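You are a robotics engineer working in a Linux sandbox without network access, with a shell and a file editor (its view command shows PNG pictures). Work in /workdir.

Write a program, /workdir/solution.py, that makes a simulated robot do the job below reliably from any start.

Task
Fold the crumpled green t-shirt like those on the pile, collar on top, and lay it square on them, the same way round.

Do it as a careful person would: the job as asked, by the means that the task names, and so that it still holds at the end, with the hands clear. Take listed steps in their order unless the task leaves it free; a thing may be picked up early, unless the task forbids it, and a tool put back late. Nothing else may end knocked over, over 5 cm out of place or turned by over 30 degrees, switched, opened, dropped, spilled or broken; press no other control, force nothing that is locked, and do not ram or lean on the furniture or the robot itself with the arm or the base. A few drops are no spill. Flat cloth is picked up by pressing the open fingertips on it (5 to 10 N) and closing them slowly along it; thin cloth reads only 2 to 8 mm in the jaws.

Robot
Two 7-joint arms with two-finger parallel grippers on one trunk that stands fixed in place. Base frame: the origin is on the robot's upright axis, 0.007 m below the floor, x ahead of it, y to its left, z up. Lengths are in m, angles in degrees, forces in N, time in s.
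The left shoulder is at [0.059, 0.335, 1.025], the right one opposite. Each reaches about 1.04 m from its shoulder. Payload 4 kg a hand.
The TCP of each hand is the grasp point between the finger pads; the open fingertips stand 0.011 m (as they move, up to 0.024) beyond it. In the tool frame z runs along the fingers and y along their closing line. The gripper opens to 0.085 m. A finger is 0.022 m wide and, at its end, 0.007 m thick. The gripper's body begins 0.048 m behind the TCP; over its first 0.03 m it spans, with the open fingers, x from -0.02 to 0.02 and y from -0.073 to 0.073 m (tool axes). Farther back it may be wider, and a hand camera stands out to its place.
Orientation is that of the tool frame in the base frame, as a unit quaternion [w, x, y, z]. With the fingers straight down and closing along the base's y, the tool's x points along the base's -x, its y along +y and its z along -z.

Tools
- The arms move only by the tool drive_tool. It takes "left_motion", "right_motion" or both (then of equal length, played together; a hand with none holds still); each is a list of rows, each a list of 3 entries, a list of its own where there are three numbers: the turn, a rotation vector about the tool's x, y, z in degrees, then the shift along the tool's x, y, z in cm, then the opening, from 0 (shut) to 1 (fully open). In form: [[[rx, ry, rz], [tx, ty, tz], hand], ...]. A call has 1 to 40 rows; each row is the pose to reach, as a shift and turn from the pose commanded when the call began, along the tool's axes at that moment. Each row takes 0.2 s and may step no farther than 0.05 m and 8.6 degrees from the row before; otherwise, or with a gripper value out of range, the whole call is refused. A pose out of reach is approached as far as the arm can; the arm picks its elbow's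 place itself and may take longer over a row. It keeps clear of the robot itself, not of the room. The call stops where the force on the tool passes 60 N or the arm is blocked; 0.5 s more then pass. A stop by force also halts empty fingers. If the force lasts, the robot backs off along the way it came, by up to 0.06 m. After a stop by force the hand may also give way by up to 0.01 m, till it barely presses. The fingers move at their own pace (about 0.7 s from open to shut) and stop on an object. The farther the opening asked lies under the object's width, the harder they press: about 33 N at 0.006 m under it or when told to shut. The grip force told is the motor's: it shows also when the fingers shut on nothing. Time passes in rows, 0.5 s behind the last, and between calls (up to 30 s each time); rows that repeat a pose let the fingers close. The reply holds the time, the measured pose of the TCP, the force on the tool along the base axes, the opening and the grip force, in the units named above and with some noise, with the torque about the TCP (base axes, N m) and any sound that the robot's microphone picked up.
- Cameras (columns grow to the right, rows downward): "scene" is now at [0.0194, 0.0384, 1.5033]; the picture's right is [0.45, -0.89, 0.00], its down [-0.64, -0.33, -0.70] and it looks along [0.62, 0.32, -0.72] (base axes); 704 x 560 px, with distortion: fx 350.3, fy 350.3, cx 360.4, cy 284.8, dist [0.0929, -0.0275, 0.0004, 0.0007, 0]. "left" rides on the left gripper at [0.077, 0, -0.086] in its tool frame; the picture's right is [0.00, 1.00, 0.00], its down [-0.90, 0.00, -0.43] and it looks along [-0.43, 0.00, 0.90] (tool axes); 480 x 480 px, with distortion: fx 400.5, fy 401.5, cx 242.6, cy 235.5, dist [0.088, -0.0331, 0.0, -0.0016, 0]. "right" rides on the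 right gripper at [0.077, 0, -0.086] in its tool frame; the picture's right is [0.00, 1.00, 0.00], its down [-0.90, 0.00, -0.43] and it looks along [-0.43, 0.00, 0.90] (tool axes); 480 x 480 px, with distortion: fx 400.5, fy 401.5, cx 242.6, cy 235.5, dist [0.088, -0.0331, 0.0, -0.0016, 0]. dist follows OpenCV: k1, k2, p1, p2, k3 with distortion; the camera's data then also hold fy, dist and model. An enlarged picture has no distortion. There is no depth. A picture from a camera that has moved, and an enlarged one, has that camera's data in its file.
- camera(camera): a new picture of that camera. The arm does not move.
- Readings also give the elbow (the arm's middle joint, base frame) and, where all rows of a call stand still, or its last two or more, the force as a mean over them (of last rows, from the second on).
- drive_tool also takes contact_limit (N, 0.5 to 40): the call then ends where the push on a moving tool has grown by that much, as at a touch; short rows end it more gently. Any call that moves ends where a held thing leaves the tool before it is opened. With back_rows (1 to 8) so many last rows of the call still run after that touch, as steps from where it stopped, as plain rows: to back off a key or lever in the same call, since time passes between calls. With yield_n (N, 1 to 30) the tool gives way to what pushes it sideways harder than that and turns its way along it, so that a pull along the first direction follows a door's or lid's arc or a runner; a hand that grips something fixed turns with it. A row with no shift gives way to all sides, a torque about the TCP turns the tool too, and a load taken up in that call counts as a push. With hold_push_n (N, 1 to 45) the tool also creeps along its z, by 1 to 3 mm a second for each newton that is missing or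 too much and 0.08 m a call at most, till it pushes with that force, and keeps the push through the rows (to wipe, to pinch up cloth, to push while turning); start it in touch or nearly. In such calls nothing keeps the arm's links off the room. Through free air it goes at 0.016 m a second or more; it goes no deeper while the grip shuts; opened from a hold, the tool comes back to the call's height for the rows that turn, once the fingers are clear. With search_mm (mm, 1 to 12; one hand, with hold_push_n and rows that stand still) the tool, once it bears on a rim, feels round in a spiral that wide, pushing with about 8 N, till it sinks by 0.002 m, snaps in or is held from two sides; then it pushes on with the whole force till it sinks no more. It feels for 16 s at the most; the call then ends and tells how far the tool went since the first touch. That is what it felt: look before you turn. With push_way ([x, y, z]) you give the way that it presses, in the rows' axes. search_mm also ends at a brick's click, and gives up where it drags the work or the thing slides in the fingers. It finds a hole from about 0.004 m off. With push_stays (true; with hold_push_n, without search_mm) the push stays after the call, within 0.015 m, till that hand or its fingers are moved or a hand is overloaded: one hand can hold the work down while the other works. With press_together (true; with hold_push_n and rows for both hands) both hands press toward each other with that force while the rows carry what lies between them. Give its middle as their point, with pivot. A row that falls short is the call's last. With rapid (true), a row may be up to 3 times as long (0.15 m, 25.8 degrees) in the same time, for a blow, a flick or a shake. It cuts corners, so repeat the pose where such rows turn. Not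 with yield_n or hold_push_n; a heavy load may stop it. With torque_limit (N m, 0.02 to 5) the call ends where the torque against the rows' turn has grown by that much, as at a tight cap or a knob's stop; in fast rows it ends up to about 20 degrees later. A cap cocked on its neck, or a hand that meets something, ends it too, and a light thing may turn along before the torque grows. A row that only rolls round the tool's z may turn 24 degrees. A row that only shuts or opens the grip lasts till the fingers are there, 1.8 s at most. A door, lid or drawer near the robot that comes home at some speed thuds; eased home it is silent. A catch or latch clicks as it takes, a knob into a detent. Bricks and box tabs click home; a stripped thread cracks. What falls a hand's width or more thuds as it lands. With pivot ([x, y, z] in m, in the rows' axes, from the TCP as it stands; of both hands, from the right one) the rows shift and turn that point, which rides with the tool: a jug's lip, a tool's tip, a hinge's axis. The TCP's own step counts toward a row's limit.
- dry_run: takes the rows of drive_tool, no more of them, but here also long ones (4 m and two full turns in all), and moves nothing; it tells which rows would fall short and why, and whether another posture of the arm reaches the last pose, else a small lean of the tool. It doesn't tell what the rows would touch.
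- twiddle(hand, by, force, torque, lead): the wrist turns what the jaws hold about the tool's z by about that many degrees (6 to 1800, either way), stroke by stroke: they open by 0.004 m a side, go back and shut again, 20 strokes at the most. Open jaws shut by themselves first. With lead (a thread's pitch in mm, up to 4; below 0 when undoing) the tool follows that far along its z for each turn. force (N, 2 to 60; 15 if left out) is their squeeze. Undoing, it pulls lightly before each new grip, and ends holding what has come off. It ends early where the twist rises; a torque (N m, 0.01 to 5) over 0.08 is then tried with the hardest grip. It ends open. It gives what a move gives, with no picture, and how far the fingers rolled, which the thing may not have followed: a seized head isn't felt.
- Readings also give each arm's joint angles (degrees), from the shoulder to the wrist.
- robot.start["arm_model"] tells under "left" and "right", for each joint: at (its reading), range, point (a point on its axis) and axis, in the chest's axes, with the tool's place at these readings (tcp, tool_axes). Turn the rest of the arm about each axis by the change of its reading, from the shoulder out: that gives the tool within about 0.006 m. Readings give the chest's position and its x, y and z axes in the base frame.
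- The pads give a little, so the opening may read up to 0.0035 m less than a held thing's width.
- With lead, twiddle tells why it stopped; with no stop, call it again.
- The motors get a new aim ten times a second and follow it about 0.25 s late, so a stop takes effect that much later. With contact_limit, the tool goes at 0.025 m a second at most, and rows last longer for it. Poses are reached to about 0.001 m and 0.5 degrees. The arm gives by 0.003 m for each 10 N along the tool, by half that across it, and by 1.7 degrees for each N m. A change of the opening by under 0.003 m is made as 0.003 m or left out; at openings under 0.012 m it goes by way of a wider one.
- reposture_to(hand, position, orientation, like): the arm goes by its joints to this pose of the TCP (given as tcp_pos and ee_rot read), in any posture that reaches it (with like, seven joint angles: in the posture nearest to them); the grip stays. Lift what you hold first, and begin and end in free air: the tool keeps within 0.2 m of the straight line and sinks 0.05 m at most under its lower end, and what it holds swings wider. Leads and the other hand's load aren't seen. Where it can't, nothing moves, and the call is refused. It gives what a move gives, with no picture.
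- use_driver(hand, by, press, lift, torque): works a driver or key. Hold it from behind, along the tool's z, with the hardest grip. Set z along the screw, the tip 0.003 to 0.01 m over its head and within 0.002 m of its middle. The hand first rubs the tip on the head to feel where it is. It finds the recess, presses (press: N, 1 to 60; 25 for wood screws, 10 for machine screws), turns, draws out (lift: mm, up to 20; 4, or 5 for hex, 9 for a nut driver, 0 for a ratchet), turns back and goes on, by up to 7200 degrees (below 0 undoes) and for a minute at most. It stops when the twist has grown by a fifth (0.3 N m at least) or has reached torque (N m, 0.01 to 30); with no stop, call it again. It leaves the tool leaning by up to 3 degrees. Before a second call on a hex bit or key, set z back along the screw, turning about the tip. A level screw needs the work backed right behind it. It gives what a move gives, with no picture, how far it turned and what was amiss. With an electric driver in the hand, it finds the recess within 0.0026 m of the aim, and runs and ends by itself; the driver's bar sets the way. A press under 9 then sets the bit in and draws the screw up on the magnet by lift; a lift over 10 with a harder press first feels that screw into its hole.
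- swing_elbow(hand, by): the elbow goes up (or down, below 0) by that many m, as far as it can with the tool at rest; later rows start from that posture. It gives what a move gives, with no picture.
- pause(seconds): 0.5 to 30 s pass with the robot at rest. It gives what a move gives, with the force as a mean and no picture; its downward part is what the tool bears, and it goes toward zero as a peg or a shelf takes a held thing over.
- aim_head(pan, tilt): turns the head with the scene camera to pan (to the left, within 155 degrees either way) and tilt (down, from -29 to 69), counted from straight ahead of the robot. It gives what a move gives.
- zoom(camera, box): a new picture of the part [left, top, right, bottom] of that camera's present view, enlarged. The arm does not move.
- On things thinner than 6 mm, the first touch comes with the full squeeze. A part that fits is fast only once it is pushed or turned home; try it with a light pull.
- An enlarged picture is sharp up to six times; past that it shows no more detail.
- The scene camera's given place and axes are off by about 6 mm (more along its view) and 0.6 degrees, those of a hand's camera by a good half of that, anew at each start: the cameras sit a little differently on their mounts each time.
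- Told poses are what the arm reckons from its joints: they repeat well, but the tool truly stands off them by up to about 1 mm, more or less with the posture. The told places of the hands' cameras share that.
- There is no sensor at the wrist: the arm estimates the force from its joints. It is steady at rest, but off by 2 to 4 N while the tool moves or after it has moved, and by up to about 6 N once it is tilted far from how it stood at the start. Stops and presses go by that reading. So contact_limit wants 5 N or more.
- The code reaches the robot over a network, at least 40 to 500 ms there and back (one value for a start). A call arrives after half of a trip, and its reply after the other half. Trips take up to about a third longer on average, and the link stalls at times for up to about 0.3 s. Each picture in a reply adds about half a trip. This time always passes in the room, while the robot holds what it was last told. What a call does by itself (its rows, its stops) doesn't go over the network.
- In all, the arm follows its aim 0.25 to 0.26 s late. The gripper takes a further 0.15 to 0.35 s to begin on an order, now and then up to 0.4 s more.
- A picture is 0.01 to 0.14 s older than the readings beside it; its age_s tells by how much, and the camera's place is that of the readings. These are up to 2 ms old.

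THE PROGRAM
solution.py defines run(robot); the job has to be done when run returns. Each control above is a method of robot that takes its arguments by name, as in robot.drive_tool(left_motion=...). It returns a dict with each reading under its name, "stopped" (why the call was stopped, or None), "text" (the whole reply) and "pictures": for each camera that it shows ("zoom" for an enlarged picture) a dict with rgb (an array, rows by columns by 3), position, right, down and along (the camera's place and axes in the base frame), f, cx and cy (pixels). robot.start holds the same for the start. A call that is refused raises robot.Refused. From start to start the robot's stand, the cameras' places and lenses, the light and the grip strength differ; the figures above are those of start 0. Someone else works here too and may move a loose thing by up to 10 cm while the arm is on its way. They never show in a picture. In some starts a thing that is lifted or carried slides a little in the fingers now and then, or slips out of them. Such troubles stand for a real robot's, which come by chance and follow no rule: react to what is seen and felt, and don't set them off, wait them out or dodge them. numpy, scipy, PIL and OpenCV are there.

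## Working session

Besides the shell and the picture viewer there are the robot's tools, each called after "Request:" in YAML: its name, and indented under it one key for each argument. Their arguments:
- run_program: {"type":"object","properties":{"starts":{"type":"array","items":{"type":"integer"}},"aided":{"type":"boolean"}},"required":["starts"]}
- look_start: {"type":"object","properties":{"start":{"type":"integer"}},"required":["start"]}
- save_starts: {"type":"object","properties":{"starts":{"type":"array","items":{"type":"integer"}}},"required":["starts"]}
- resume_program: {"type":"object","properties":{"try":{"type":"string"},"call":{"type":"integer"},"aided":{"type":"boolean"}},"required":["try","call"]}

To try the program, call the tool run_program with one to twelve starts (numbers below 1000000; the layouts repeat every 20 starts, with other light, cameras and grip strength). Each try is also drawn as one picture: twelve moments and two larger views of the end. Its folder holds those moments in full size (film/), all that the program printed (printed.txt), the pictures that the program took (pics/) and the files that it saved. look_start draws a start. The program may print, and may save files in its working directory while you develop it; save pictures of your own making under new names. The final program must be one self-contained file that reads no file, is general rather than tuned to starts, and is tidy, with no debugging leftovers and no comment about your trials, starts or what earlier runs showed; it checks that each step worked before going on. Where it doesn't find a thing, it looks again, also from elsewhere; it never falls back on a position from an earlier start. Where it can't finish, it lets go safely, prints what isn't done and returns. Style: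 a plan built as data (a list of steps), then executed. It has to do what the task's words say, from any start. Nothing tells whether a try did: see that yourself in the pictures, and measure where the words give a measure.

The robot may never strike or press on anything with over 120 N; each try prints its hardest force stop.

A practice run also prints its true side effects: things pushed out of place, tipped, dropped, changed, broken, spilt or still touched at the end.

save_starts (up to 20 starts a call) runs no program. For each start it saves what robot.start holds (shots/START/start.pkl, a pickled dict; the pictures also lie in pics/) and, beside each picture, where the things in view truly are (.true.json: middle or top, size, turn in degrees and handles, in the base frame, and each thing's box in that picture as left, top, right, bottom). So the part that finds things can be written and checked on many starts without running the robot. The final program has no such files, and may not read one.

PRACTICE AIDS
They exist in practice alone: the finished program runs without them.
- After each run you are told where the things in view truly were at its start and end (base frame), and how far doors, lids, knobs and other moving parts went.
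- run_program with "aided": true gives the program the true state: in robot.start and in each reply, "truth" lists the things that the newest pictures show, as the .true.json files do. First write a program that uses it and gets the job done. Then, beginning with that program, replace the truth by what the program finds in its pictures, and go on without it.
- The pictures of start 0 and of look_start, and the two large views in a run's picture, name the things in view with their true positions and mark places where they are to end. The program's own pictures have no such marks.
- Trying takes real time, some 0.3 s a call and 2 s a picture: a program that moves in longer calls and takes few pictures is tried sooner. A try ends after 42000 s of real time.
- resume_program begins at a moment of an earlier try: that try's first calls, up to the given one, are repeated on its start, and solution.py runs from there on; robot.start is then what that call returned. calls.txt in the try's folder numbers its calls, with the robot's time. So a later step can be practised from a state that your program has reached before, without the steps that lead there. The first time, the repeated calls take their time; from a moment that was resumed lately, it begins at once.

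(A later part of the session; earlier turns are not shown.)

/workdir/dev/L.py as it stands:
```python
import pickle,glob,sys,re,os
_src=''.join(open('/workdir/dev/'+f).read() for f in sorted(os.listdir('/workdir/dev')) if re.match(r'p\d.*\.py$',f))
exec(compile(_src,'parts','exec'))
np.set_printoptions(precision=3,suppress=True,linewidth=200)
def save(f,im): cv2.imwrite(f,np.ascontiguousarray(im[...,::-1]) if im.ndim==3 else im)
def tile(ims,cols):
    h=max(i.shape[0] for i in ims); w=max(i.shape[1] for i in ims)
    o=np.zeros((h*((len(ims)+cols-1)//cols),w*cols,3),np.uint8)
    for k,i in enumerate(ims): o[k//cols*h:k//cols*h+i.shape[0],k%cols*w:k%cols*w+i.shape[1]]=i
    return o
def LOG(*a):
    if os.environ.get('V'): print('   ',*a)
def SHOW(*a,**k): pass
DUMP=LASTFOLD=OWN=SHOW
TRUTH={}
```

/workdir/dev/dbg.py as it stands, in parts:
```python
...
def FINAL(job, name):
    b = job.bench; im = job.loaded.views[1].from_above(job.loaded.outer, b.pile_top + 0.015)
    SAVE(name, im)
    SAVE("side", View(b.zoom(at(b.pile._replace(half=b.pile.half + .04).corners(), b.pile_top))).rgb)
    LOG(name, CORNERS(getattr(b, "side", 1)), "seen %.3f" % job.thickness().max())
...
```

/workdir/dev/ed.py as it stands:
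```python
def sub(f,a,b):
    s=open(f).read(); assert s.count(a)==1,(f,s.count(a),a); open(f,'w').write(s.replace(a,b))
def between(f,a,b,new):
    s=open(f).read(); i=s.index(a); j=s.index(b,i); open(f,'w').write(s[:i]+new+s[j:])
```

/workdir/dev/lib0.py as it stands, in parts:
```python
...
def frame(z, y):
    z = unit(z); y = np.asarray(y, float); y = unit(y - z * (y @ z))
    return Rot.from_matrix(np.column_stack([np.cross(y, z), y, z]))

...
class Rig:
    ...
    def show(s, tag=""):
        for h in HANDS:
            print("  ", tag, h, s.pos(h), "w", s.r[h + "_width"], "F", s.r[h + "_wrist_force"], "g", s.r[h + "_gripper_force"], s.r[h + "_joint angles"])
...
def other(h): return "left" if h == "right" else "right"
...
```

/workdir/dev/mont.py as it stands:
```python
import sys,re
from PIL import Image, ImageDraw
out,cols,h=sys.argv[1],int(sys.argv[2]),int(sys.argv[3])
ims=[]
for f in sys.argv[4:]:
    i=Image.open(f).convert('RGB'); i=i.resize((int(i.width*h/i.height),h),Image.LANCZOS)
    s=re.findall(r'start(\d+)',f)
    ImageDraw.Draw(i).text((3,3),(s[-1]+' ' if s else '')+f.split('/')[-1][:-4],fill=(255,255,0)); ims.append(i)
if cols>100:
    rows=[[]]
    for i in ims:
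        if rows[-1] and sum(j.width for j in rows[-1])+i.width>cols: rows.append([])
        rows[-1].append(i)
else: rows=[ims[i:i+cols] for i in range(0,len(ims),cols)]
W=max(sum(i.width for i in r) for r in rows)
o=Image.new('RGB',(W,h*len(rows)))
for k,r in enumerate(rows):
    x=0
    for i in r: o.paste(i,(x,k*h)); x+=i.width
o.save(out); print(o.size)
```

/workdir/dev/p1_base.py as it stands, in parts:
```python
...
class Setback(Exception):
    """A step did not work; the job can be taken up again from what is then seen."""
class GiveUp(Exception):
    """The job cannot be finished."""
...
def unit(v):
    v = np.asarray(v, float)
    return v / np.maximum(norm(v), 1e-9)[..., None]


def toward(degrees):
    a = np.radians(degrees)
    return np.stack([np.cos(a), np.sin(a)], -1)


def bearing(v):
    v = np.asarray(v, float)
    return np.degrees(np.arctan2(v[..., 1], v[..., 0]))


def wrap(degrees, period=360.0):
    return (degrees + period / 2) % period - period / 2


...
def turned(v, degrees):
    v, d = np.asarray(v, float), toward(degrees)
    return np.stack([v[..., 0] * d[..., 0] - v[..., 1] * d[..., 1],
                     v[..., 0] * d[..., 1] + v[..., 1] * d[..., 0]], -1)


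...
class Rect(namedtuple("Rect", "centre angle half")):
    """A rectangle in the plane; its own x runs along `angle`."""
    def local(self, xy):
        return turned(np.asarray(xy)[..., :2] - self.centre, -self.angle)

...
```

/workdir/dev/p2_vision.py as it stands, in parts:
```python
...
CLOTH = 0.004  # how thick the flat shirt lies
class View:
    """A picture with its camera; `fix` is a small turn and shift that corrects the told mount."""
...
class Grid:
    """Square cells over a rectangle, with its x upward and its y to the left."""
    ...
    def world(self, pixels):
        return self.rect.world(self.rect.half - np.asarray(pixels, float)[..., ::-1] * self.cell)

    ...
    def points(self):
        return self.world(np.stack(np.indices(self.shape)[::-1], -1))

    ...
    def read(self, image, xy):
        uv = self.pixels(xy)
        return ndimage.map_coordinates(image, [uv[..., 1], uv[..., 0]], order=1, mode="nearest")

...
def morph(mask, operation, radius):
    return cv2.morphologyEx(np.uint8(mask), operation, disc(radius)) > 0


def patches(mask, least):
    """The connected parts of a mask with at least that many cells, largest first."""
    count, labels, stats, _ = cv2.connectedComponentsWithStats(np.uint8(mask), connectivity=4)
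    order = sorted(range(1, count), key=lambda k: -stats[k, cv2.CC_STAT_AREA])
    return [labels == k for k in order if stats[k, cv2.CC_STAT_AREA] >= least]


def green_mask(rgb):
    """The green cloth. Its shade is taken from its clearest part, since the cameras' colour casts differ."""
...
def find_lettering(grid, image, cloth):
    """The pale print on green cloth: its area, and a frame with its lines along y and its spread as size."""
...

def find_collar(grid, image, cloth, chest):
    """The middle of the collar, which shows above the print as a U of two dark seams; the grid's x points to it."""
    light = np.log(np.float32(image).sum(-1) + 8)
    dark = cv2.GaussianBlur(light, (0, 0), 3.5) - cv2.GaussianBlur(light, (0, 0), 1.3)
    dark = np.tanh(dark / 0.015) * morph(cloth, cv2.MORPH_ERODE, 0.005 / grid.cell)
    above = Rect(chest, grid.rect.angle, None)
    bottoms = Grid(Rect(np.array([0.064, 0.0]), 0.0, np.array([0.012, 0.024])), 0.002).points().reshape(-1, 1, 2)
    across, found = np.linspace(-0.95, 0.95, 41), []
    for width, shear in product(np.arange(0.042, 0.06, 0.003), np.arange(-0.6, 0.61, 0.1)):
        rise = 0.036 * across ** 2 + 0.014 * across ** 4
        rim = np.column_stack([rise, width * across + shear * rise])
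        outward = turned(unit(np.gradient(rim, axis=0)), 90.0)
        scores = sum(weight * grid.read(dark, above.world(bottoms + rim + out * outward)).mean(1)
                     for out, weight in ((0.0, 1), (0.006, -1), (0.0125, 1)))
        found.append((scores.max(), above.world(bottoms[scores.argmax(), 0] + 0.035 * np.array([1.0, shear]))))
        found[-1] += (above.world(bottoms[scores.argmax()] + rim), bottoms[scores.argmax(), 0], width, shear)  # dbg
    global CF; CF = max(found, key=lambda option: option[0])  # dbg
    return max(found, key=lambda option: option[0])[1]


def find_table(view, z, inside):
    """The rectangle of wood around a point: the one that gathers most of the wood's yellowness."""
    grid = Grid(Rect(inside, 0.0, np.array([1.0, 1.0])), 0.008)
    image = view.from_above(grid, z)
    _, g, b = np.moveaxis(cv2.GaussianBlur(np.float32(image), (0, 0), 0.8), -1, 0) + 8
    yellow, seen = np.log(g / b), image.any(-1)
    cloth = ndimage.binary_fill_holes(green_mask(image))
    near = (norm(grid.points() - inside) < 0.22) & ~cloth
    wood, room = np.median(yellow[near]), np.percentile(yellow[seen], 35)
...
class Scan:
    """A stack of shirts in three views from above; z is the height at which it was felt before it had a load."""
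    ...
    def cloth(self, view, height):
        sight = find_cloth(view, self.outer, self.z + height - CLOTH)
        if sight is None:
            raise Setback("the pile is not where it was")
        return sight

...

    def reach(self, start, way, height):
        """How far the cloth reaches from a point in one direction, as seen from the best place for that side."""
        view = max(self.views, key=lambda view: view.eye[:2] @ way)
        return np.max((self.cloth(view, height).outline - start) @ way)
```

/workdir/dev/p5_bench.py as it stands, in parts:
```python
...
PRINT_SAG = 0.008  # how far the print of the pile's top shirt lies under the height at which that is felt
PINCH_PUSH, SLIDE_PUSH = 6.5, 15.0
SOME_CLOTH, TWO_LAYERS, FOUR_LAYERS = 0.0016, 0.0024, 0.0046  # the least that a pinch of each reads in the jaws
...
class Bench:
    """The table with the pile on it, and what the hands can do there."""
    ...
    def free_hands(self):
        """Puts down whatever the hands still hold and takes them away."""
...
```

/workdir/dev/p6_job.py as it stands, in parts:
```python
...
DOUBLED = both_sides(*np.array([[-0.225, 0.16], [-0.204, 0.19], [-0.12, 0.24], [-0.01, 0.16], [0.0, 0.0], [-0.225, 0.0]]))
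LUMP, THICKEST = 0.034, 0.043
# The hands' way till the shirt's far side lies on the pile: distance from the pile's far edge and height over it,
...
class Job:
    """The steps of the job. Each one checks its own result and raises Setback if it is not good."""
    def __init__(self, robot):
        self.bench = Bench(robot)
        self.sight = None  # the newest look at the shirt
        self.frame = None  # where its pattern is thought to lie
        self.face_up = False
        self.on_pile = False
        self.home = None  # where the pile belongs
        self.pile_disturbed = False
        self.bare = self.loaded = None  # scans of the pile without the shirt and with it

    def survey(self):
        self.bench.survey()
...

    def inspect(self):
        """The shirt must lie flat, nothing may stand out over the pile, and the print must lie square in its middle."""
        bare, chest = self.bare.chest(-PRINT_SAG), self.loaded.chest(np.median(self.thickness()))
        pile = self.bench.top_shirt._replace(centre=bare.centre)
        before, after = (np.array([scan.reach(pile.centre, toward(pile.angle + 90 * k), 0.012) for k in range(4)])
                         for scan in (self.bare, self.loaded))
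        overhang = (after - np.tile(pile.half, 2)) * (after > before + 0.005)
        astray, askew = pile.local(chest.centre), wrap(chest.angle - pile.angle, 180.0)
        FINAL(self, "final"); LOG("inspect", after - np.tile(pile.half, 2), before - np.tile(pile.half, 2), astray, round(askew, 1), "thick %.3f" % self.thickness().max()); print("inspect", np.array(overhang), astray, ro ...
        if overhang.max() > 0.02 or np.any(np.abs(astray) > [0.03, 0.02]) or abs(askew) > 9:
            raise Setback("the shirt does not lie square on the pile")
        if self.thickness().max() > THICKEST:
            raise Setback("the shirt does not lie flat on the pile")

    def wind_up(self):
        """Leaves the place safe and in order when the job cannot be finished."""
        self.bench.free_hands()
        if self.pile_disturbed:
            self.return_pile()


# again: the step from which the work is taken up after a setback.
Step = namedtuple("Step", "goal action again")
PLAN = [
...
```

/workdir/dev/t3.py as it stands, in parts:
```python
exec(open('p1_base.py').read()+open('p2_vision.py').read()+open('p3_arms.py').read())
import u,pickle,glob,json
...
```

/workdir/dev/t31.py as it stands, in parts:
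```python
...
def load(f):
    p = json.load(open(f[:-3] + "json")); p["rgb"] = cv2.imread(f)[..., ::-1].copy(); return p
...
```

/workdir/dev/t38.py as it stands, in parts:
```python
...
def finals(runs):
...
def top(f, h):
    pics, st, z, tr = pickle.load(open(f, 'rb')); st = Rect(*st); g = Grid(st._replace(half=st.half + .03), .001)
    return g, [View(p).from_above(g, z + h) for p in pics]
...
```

View /tmp/m.jpg

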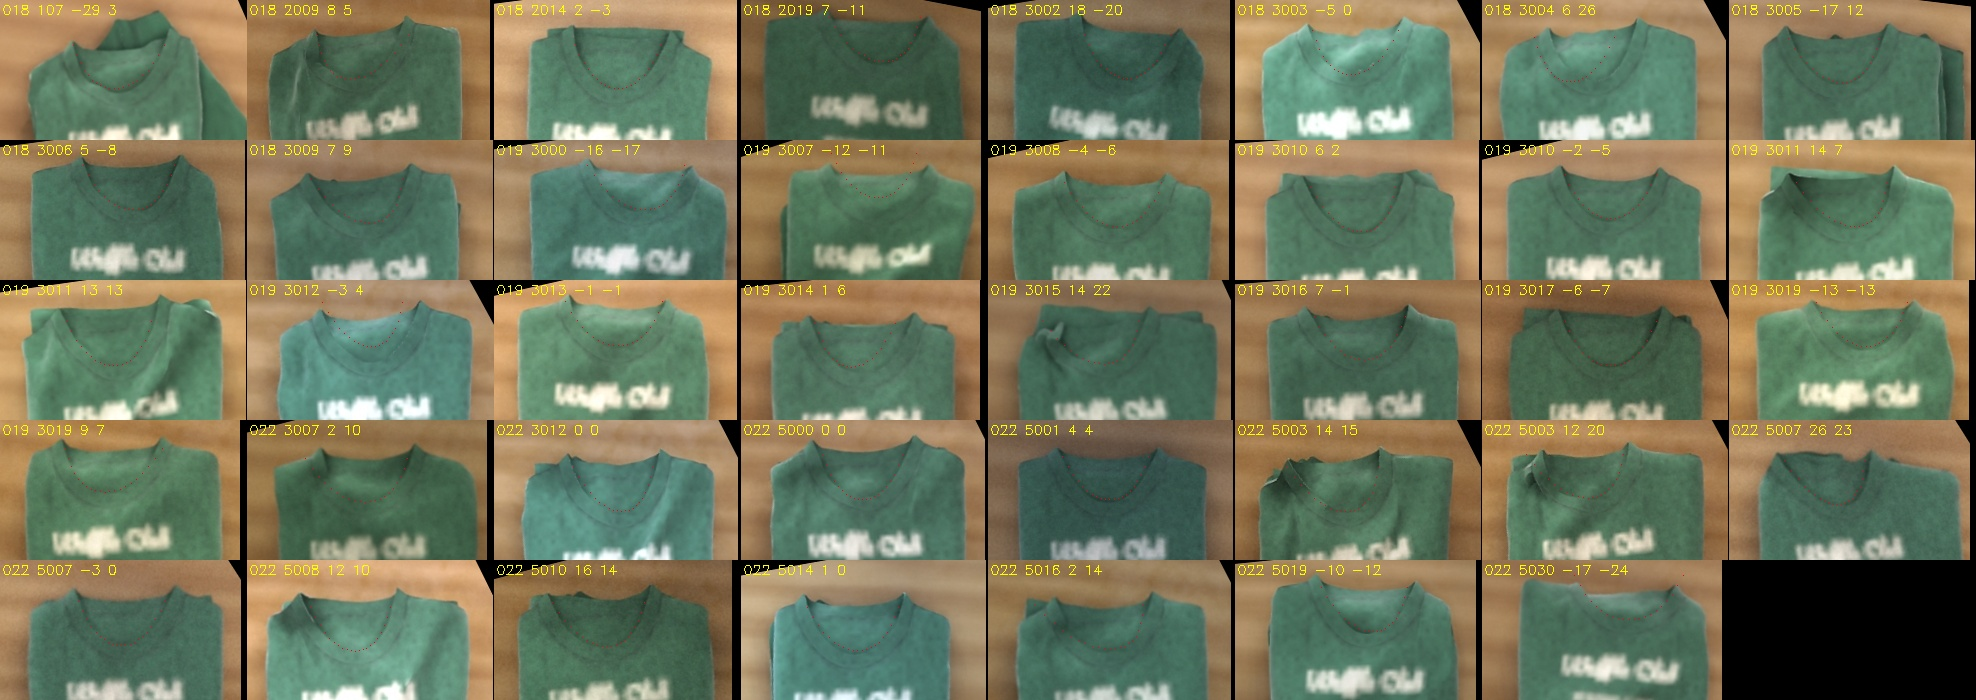

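```bash
cd /workdir/dev; python - <<'EOF'
from ed import *
sub('p2_vision.py', 'np.array([0.064, 0.0]), 0.0, np.array([0.012, 0.024])', 'np.array([0.056, 0.0]), 0.0, np.array([0.006, 0.024])')
sub('p2_vision.py', 'np.arange(0.042, 0.06, 0.003), np.arange(-0.6, 0.61, 0.1)', '(0.042, 0.045, 0.048, 0.051), np.linspace(-0.4, 0.4, 9)')
EOF
cat > t40.py <<'EOF'
from t38 import *
import L
R = []
for name, b, f, c in finals(sys.argv[1:]):
    g0, I0 = top(b, -.008); m0 = patches(green_mask(I0[1]), 1000)[0]; l0 = find_lettering(g0, I0[1], m0)
    p0 = find_collar(g0, I0[1], m0, l0.frame.centre); s0 = L.CF[0]
    g, I = top(f, .016); im = I[1].copy(); m = patches(green_mask(im), 1000)[0]; le = find_lettering(g, im, m)
    p = find_collar(g, im, m, le.frame.centre); P = g.rect._replace(centre=l0.frame.centre); q = 1000 * P.local(p); s = L.CF[0]
    find_collar(g, im, m, le.frame.centre - .15 * toward(g.rect.angle))
    R.append([int(name[4:]), c[4][1], q[1], 1000 * P.local(p0)[1], 100 * s, 100 * s0, 100 * L.CF[0]])
R = np.array(R); print(np.int32(R.T)); print(np.std(R[:, 1] - R[:, 2]), np.mean(R[:, 1] - R[:, 2]))
EOF
python t40.py 019 022
```

```text
[[3000 3007 3008 3010 3010 3011 3011 3012 3013 3014 3015 3016 3017 3019 3019 3007 3012 5000 5001 5003 5003 5007 5007 5008 5010 5014 5016 5019 5030]
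 [ -16  -12   -4    6   -2   14   13   -3   -1    1   14    7   -6  -13    9    2    0    0    4   14   12   26   -3   12   16    1    2  -10  -17]
 [ -17  -14   -6    2   -5    7   13    2   -1    1   22   -1   -7  -13    7    7    0    0    4   15   20   23    0   10   14    0    5  -12  -17]
 [   1    0    2    0    0    0    0    2    0    2    1    0    0    1    1    2    2    0    0    1    1    2    1    2    0    2    1    1    0]
 [ 108  115  134  151  151  151  138  106  119  124  104  126  162  155  112   98  139  140  149  123  115  167  120  122  119  142  127  142   89]
 [ 169  157  181  194  193  165  166  172  180  177  186  200  194  158  160  166  167  176  199  166  166  176  176  165  136  198  149  201  193]
 [  52   75   49   47   71   50   43   38   47   60   49   57   91   61   55   60   61   27   75   55   41   37   53   52   39   85   41   63   69]]
3.6973660481245845 0.04305978641464513
```

```bash
cd /workdir/dev; cat > t41.py <<'EOF'
from L import *
import ast
rows = []
A = lambda s: [np.array(x.split(), float) for x in re.findall(r'\[([-\d. e]+)\]', s)]
for f in sorted(sum((glob.glob(f'/workdir/runs/{r}_start*/log.txt') for r in sys.argv[1:]), [])):
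    for l in open(f):
        if l[0] == '#': n = int(l.split()[0][1:])
        if l.startswith('STEP fold the'):
            _, st, z, tr = pickle.load(open(f[:-7] + 'k%03d_scan.pkl' % n, 'rb')); t = sorted(tr['pile'], key=lambda x: -x[0][2]); T = Rect(np.array(t[0][0][:2]), t[0][1], None)
            e = [*1000 * T.local(st[0]), wrap(st[1] - T.angle), *1000 * T.local(t[-1][0])]
        if l.startswith('last fold'): side = int(l.split()[11])
        if l.startswith('final nearC'): c = np.array(A(l))
        if l.startswith('inspect'):
            i = A(l); rows.append([side, *e, c[:2, 1].max(), c[2:4, 1].min(), c[4, 1], *1000 * i[0], 1000 * i[2][1], float(l.split(']')[-1].split()[0])])
R = np.array(rows); np.set_printoptions(precision=1)
print('side ex ey ea lowx lowy +y -y necky  reach4  astrayY askew')
for s in (1, -1): k = R[:, 0] == s; print(k.sum(), R[k].mean(0)); print('  ', R[k].std(0))
EOF
python t41.py 019 022
```

```text
side ex ey ea lowx lowy +y -y necky  reach4  astrayY askew
15 [  1.   -0.7  -0.9   0.1  11.3  -7.   87.7 -95.3   5.9   7.7   2.1  -0.5  10.7   0.7   3.6]
   [0.  0.9 1.5 0.3 1.1 1.9 4.8 6.5 8.8 5.6 2.8 4.1 4.6 3.7 3.4]
14 [ -1.    0.3   0.7   0.2  11.5  -7.5  87.1 -94.5  -1.6  10.4   0.7  -1.7   9.6  -2.6   2. ]
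   [ 0.   1.3  0.9  0.3  1.   0.8  7.9  5.3 10.3  5.7  3.8  6.4  4.9  5.6  2.6]
```

```bash
cd /workdir/dev; cat > t42.py <<'EOF'
from t38 import *
import L
L.relief = lambda *a: None
R = []
for name, b, f, c in finals(sys.argv[1:]):
    pics, st, z, tr = pickle.load(open(f, 'rb')); st = Rect(*st); S = Scan([View(p) for p in pics], st, z); row = [int(name[4:])]
    for k in range(4):
        way = toward(st.angle + 90 * k); view = max(S.views, key=lambda view: view.eye[:2] @ way); o = S.cloth(view, .012).outline
        ahead, aside = turned(o - st.centre, -bearing(way)).T
        row.append(1000 * (ahead.max() - np.median(ahead[(ahead > 0) & (np.abs(aside) < 0.075)])))
    R.append(row)
np.set_printoptions(linewidth=250); print(np.int32(np.array(R).T))
EOF
python t42.py 018 019 022
```

```text
[[ 107 2009 2014 2019 3002 3003 3004 3005 3006 3009 3000 3007 3008 3010 3010 3011 3011 3012 3013 3014 3015 3016 3017 3019 3019 3007 3012 5000 5001 5003 5003 5007 5007 5008 5010 5014 5016 5019 5030]
 [  25   15    2   11   16   10   11   10   10   12   11    9    9    5   10    4   11   12    9    9    4   10    3    7    9   10    7   11    8    8   11    5   10    8    9    8    9   12   10]
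 [   4    2    1    2    1    2    5    2    2    7    3    2    3    1    1    1    6    4    2    2    2    4    2    2    1    5    4    1    2    0    2    1    2    1    2    3    2    3    1]
 [  22    6    1    2    7    2    1    8    2   33    1    1    4    2    1    6    1    1    1    3    1    5    4    1    3    2    1    1    2    7    1    0    2    2    3    4    0    1    1]
 [  28    2    5    1    4    1    1    1    0    8    2   18    3    3    1    4    1    3    1    3    3    3    1    5    1    1    1    1    3    4    0    2    0    3    1    3    0    2    2]]
```

```bash
cd /workdir/runs; fs=""; for d in 022_start*; do k=$(ls $d/pics/*_zoom.png | tail -1); cp $k /tmp/${d#022_start}.png; fs="$fs /tmp/${d#022_start}.png"; echo -n "${d#022_start}: "; sed -n '/STEP push/,$p' $d/log.txt | awk '$1=="miss"{printf "%s ",$2}$1=="push"{printf "<%s g%s> ",$2,$10}'; echo; done; python ../dev/mont.py /tmp/m.jpg 4 380 $fs
```

```text
3007: 0.0040 <left g0.00> 0.0041 <right g0.00> 0.0037 <right g0.00> 0.0038 
3012: 0.0015 <left g0.09> 0.0017 
5000: 0.0019 <left g0.09> 0.0020 <left g0.00> 0.0023 
5001: 0.0014 <right g0.09> 0.0025 
5003: 0.0026 <left g0.09> 0.0029 
5007: 0.0026 
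5008: 0.0016 <left g0.09> 0.0018 
5010: 0.0034 <right g0.09> 0.0036 
5014: 0.0019 <right g0.09> 0.0025 
5016: 0.0030 <left g0.09> 0.0032 <left g0.00> 0.0030 <left g0.00> 0.0030 
5019: 0.0023 <right g0.00> 0.0020 <right g0.00> 0.0022 
5030: 0.0031 <left g0.00> 0.0032 <right g0.00> 0.0030 <right g0.00> 0.0031 
(1900, 1140)
```

View /tmp/m.jpg

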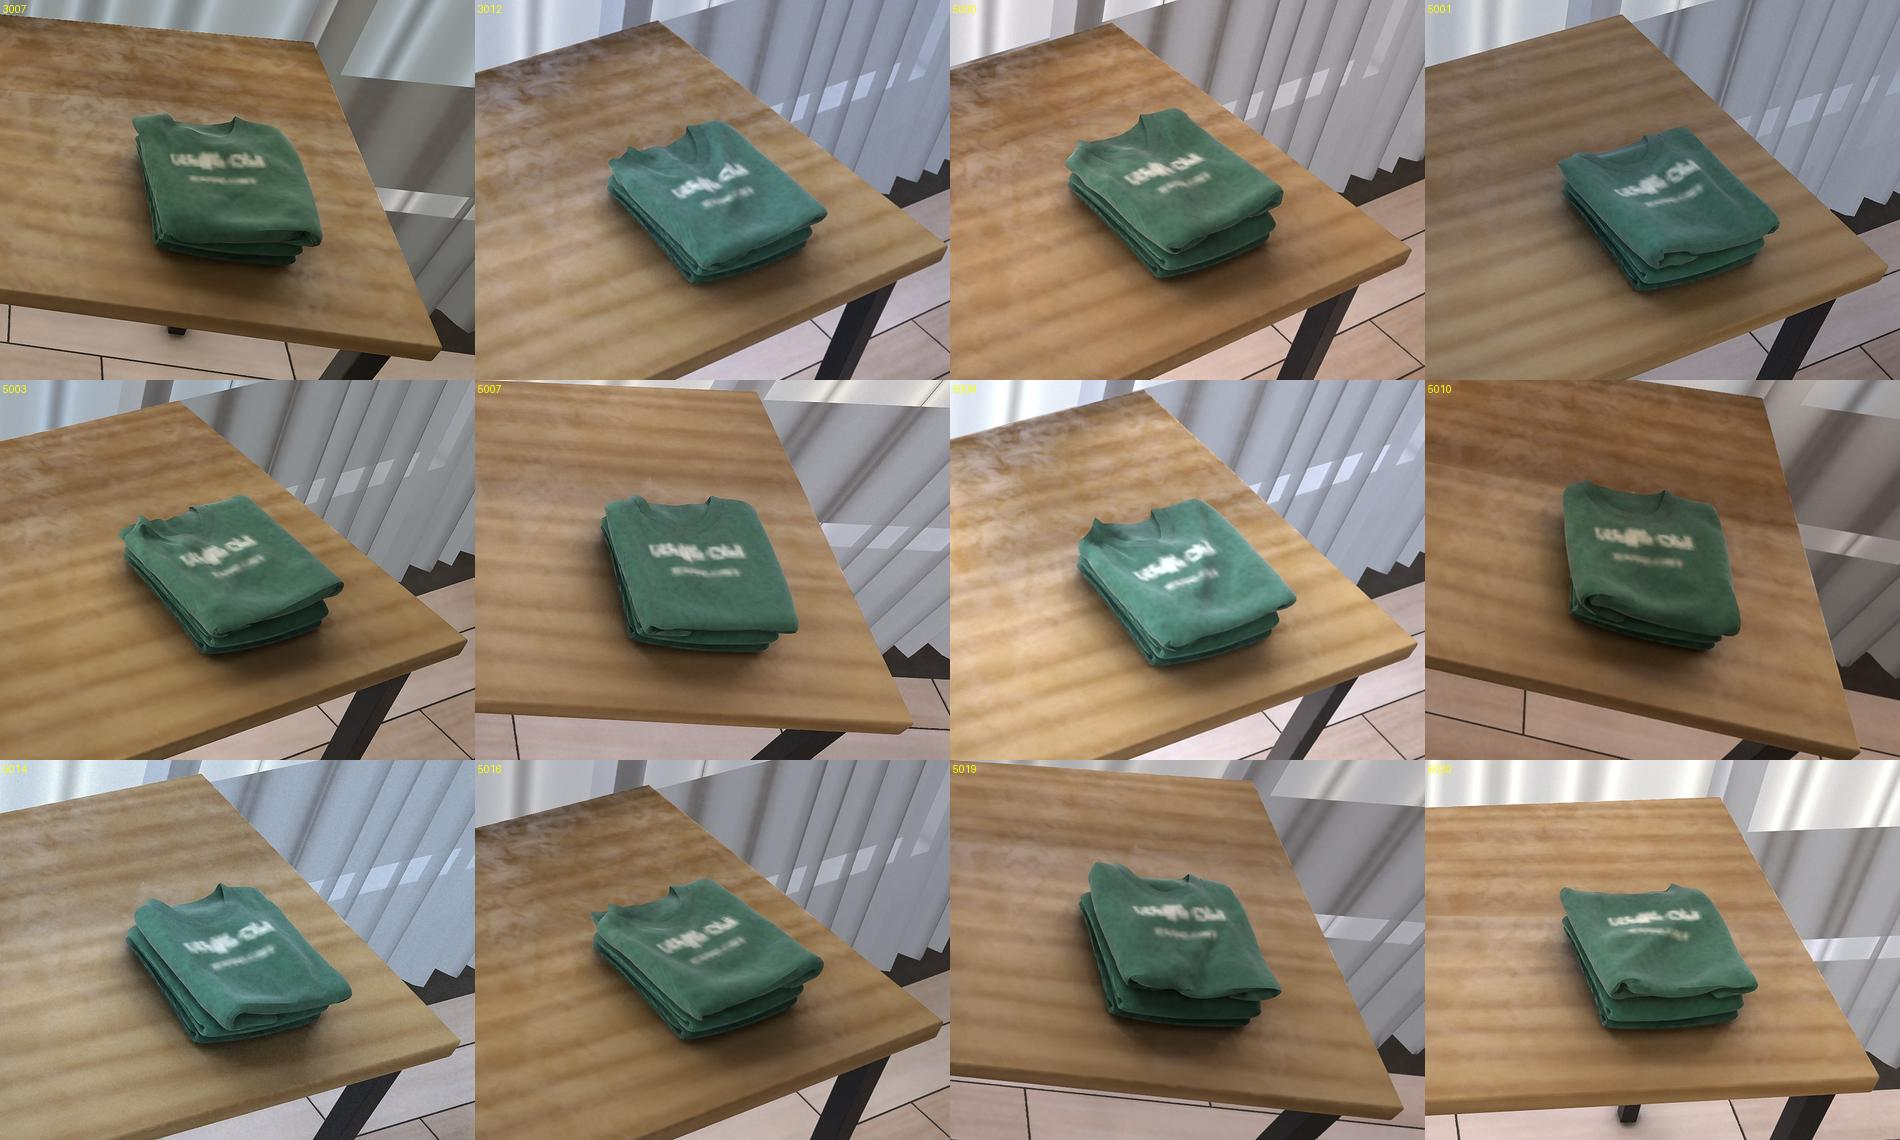

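```bash
cd /workdir/dev; mkdir -p old/022; cp p[0-9]*.py old/022/; cat > /tmp/e.py <<'EOF'
from ed import *
between('p2_vision.py', 'def find_collar(', 'def find_table(', '''def find_collar(grid, image, cloth, chest):
    """The middle of the collar, a U of two dark seams beyond the print along the grid's x; None if it doesn't show."""
    light = np.log(np.float32(image).sum(-1) + 8)
    dark = cv2.GaussianBlur(light, (0, 0), 3.5) - cv2.GaussianBlur(light, (0, 0), 1.3)
    dark = np.tanh(dark / 0.015) * morph(cloth, cv2.MORPH_ERODE, 0.005 / grid.cell)
    frame = Rect(chest, grid.rect.angle, None)
    bottoms = Grid(Rect(np.array([0.056, 0.0]), 0.0, np.array([0.006, 0.024])), 0.002).points().reshape(-1, 1, 2)
    across, found = np.linspace(-0.95, 0.95, 41), []
    rise = 0.036 * across ** 2 + 0.014 * across ** 4
    for width, shear in product(np.linspace(0.042, 0.051, 4), np.linspace(-0.4, 0.4, 9)):
        rim = np.column_stack([rise, width * across + shear * rise])
        band = 0.0125 * turned(unit(np.gradient(rim, axis=0)), 90.0)
        inner, rib, outer = (grid.read(dark, frame.world(bottoms + rim + out * band)).mean(1) for out in (0, 0.5, 1))
        scores = inner + outer - rib
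        found.append((scores.max(), bottoms[scores.argmax(), 0] + 0.035 * np.array([1.0, shear])))
    score, middle = max(found, key=lambda option: option[0])
    return frame.world(middle) if score > 0.75 else None


''')
s = open('p2_vision.py').read(); i = s.index('    def reach(self, start, way, height):')
open('p2_vision.py', 'w').write(s[:i] + '''    def collar(self, height):
        sight = self.cloth(self.views[1], height)
        middle = find_collar(sight.grid, sight.image, sight.mask, self.chest(height).centre)
        if middle is None:
            raise Setback("the collar does not show on top of the pile")
        return middle

    def extent(self, frame):
        """For the four sides of a frame: how far out the cloth's edge mostly lies, and how far its farthest point."""
        sides = []
        for angle in frame.angle + np.arange(0.0, 360, 90):
            view = max(self.views, key=lambda view: view.eye[:2] @ toward(angle))
            ahead, aside = turned(self.cloth(view, 3 * CLOTH).outline - frame.centre, -angle).T
            sides.append((np.median(ahead[(ahead > 0) & (np.abs(aside) < 0.075)]), ahead.max()))
        return np.transpose(sides)


''')
between('p6_job.py', '    def inspect(self):', '    def wind_up(self):', '''    def inspect(self):
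        """Measures the folded shirt against the pile. At first, a fold that only just passes is done again too."""
        thickness = self.thickness()
        pile = self.bench.top_shirt._replace(centre=self.bare.chest(-PRINT_SAG).centre)
        chest, collar = self.loaded.chest(np.median(thickness)), self.loaded.collar(np.median(thickness))
        (_, bare), (edges, tips) = self.bare.extent(pile), self.loaded.extent(pile)
        overhang = (tips - np.tile(pile.half + PILE_RIM, 2)) * (tips > bare + 0.005)
        limits = [
            ("something sticks out from the folded shirt", tips - edges, 0.015),
            ("the shirt hangs over the pile's edge", overhang, 0.015),
            ("the shirt is larger than those on the pile", overhang[:2] + overhang[2:], 0.02),
            ("the shirt lies off the pile's middle", np.abs(pile.local(chest.centre)), 0.025),
            ("the shirt lies askew on the pile", abs(wrap(chest.angle - pile.angle, 180.0)), 11.0),
            ("the collar is not in the middle", abs(pile.local(collar)[1] - (edges[1] - edges[3]) / 2), 0.025),
            ("the shirt does not lie flat on the pile", thickness, THICKEST),
        ]
        FINAL(self, "final"); LOG("inspect", tips - np.tile(pile.half, 2), bare - np.tile(pile.half, 2), pile.local(chest.centre), round(wrap(chest.angle - pile.angle, 180.0), 1), "thick %.3f" % thickness.max(), "shares", [round(float(np.max(v) / l), 2) for _, v, l in limits])  # dbg
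        self.inspections += 1
        for fault, measured, limit in limits:
            if np.max(measured) > limit * (0.9 if self.inspections <= 2 else 1.0):
                raise Setback(fault)

''')
sub('p6_job.py', 'LUMP, THICKEST = 0.034, 0.043', 'LUMP, THICKEST = 0.034, 0.045')
sub('p6_job.py', '''        self.bare = self.loaded = None  # scans of the pile without the shirt and with it
''', '''        self.bare = self.loaded = None  # scans of the pile without the shirt and with it
        self.inspections = 0
''')
sub('p5_bench.py', 'PINCH_PUSH, SLIDE_PUSH', "PILE_RIM = 0.004  # how far the rounded edges of the pile's shirts reach beyond the rectangle fitted to them\nPINCH_PUSH, SLIDE_PUSH")
s = open('p6_job.py').read(); i = s.index('# again: the step from')
open('p6_job.py', 'w').write(s[:i] + '''# again: the step from which the work is taken up after a setback. until: the robot's time after which it no longer is.
Step = namedtuple("Step", "goal action again until", defaults=(2200.0,))
PLAN = [
    Step("find the shirt and the pile", Job.survey, Job.survey),
    Step("have the shirt lie clear of the pile", Job.clear_pile, Job.clear_pile),
    Step("spread the shirt face up", Job.spread, Job.clear_pile),
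    Step("fold its lower half under", Job.fold_in_half, Job.clear_pile),
    Step("slide the pile to where both hands reach", Job.fetch_pile, Job.clear_pile),
    Step("measure the pile from above", Job.measure_pile, Job.fetch_pile),
    Step("fold the sides under and lay it on the pile", Job.fold_onto_pile, Job.clear_pile),
    Step("smooth it down", Job.smooth, Job.clear_pile, until=1600.0),
    Step("have it lie neat and square on the pile", Job.inspect, Job.clear_pile, until=1600.0),
    Step("push the pile back to its place", Job.return_pile, Job.return_pile, until=np.inf),
]
MOST_SETBACKS = 16


def run(robot):
    # A picture in which nothing can be measured raises a ValueError or an IndexError.
    troubles = (Setback, robot.Refused, ValueError, IndexError)
    job, done, setbacks = Job(robot), 0, 0
    try:
        while done < len(PLAN):
            step = PLAN[done]
            try:
                LOG("STEP", step.goal, job.bench.arms.state["clock"])  # dbg
                step.action(job)
                done += 1
            except troubles as trouble:
                setbacks += 1
                LOG("SETBACK", trouble)  # dbg
                if setbacks > MOST_SETBACKS or job.bench.arms.state["clock"] > step.until:
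                    raise GiveUp(str(trouble)) from trouble
                print(f"Trying again, since {trouble}.")
                with suppress(*troubles):
                    job.bench.free_hands()
                done = [other.action for other in PLAN].index(step.again)
    except GiveUp as reason:
        with suppress(GiveUp, *troubles):
            job.wind_up()
        print(f"Stopped, since {reason}. Not done: " + "; ".join(step.goal for step in PLAN[done:]) + ".")
    else:
        print("The shirt lies folded on the pile.")
''')
EOF
PYTHONPATH=. python /tmp/e.py; cat > t43.py <<'EOF'
from t38 import *
import L
L.FINAL = lambda *a: None
for name, b, f, c in finals(sys.argv[1:]):
    J = Job.__new__(Job); J.bench = Bench.__new__(Bench); J.inspections = 0
    for k, a in ((b, 'bare'), (f, 'loaded')):
        pics, st, z, tr = pickle.load(open(k, 'rb')); J.bench.top_shirt = Rect(*st); setattr(J, a, Scan([View(p) for p in pics], Rect(*st), z))
    L.LOG = lambda *a: print(name, a[-1], end=' ')
    try: J.inspect(); print()
    except Setback as e: print(e)
EOF
python t43.py 019 022; cat p[0-9]*.py | grep -v '# dbg' | awk 'length>120{print NR": "$0}'
```

```text
019 3000 [0.7, 0.77, 0.58, 0.8, 0.13, 0.4, 0.58] 
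019 3007 [1.26, 1.22, 0.92, 1.02, 0.28, 0.4, 0.71] something sticks out from the folded shirt
019 3008 [0.65, 0.45, 0.3, 0.08, 0.14, 0.09, 0.76] 
019 3010 [0.34, 0.07, 0.0, 0.24, 0.29, 0.21, 0.71] 
019 3010 [0.69, 0.34, 0.13, 0.29, 0.11, 0.28, 0.67] 
019 3011 [0.4, 0.39, 0.11, 0.14, 0.69, 0.44, 0.62] 
019 3011 [0.76, 0.73, 0.54, 0.15, 0.77, 0.53, 0.76] 
019 3012 [0.86, 0.39, 0.3, 0.15, 0.24, 0.36, 0.62] 
019 3013 [0.67, 0.93, 0.7, 0.72, 0.04, 0.01, 0.62] the shirt hangs over the pile's edge
019 3014 [0.63, 0.17, 0.0, 0.01, 0.22, 0.2, 0.71] 
019 3015 [0.31, 0.32, 0.34, 0.25, 0.02, 0.95, 0.71] the collar is not in the middle
019 3016 [0.67, 0.24, 0.34, 0.34, 0.29, 0.18, 0.71] 
019 3017 [0.32, 0.07, 0.0, 0.16, 0.02, 0.16, 0.76] 
019 3019 [0.5, 0.84, 0.63, 1.03, 0.05, 0.43, 0.67] the shirt lies off the pile's middle
019 3019 [0.67, 0.98, 0.73, 0.78, 0.27, 0.54, 0.76] the shirt hangs over the pile's edge
022 3007 [0.66, 0.93, 0.77, 0.38, 0.34, 0.65, 0.76] the shirt hangs over the pile's edge
022 3012 [0.53, 0.14, 0.1, 0.3, 0.59, 0.18, 0.62] 
022 5000 [0.78, 0.81, 0.61, 0.39, 0.11, 0.3, 0.67] 
022 5001 [0.57, 0.17, 0.0, 0.25, 0.23, 0.28, 0.76] 
022 5003 [0.56, 0.31, 0.23, 0.14, 0.84, 0.75, 0.76] 
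022 5003 [0.78, 0.52, 0.39, 0.3, 0.58, 1.13, 0.71] the collar is not in the middle
022 5007 [0.37, 1.24, 0.93, 0.08, 0.39, 1.35, 0.62] the shirt hangs over the pile's edge
022 5007 [0.72, 0.38, 0.29, 0.06, 0.05, 0.17, 0.62] 
022 5008 [0.57, 0.56, 0.36, 0.23, 0.73, 0.63, 0.67] 
022 5010 [0.66, 0.26, 0.22, 0.22, 0.54, 0.62, 0.67] 
022 5014 [0.57, 0.17, 0.13, 0.11, 0.22, 0.19, 0.71] 
022 5016 [0.63, 0.31, 0.23, 0.2, 0.35, 0.5, 0.71] 
022 5019 [0.81, 1.03, 0.77, 0.67, 0.15, 0.08, 0.71] the shirt hangs over the pile's edge
022 5030 [0.73, 0.69, 0.52, 1.09, 0.14, 0.54, 0.76] the shirt lies off the pile's middle
301:     grey = (chroma < 0.42 * np.percentile(chroma, 70)) & ~green_mask(view.rgb) & (light < 1.3 * np.percentile(light, 70))
338:     edge = np.where(facing[:, None], view.relevel(loop, z_top, z_foot + 0.011), view.relevel(loop, z_top, z_top - 0.016))
535:         centres, angles = self.settle(outline, normals(outline, 3), frame.centre[None], np.array([frame.angle]), weights)
789:                     zip((turn.inv() * turns[1:]).as_rotvec(degrees=True), 100 * turn.inv().apply(places[1:] - tcp), part)]
909:                 found += [(abs(lean) + 0.1 * abs(roll) + 1.3 * abs(askew), Pose(tip, heading, lean * toward(heading), gap))
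918:             for options in product(*(self.pinch_poses(hand, spot, line, play, gap) for hand, spot in zip(order, spots))):
922:                 costs = np.add.outer(*([cost for cost, _ in own] for own in options)) + 600 * np.maximum(0.04 - space, 0)
985:         lifting = [self.leg(grip.order, tips, headings + share * swing, (1 - share) * turned(leans, share * swing), speed)
1209:             arms.move({hand: shifted(pose, at(0.02 * unit(pose.tip[:2]), 0.005), lean=pose.lean + 8 * unit(pose.tip[:2]))
1261:             poses = {hand: shifted(pose, at((0.01 if arms.width(hand) < SOME_CLOTH else 0.004) * unit(inside - pose.tip[:2]), 0.0))
1344:         arms.move({hand: start, "rows": 5}, {hand: end}, speed=max(0.05, norm(shift) / 6.5), hold_push_n=SLIDE_PUSH, push_way=down)
1354:         ends = np.array([[x, y, -back] for wide, thick, back in FINGER_BLOCKS for x in (-wide, wide) for y in (-thick, thick)])
1383:             stroke = max(travel[strain(hand, pose.tip + at(np.outer(travel, way), 0.0), pose.lean) < 0.002], default=0.0)
1385:                 gain = min(stroke, 0.09) + 0.01 * (pose.gap > 0) - 5 * abs(touch - 0.011) - 2e-5 * abs(pose.heading - arm)
1392:         self.arms.move(*({hand: shifted(pose, at(far * way, 0.0))} for far in (-0.035, stroke, stroke - 0.035)), speed=0.07)
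1408: DOUBLED = both_sides(*np.array([[-0.225, 0.16], [-0.204, 0.19], [-0.12, 0.24], [-0.01, 0.16], [0.0, 0.0], [-0.225, 0.0]]))
1459:                 lambda frame: skew(frame.world(waist)) < 110 and planner.grips(frame.world(waist), ROUGHLY, orders=[HANDS]))
1493:     """Where a pinch at an edge has to aim if its fingers lean, and so touch with their heels, or shut across the edge."""
1523:             spots = np.array([[min(CREASE[0, 0], hem[side] - 0.028), y], edge_from(thick, [-0.1, y], [-1, 0]) + [0.013, 0]])
1538:             options = [home._replace(centre=home.world([slant * far, side * far])) for slant in np.linspace(-0.16, 0.16, 9)]
1587:         cost, plan = min((self.carry(creases, station) for station in free), key=lambda found: found[0], default=(0, None))
1792:         sight, planner, last, spots = self.sight, self.bench.planner(), LastFold(self.bench, self.home), np.zeros((2, 2))
```

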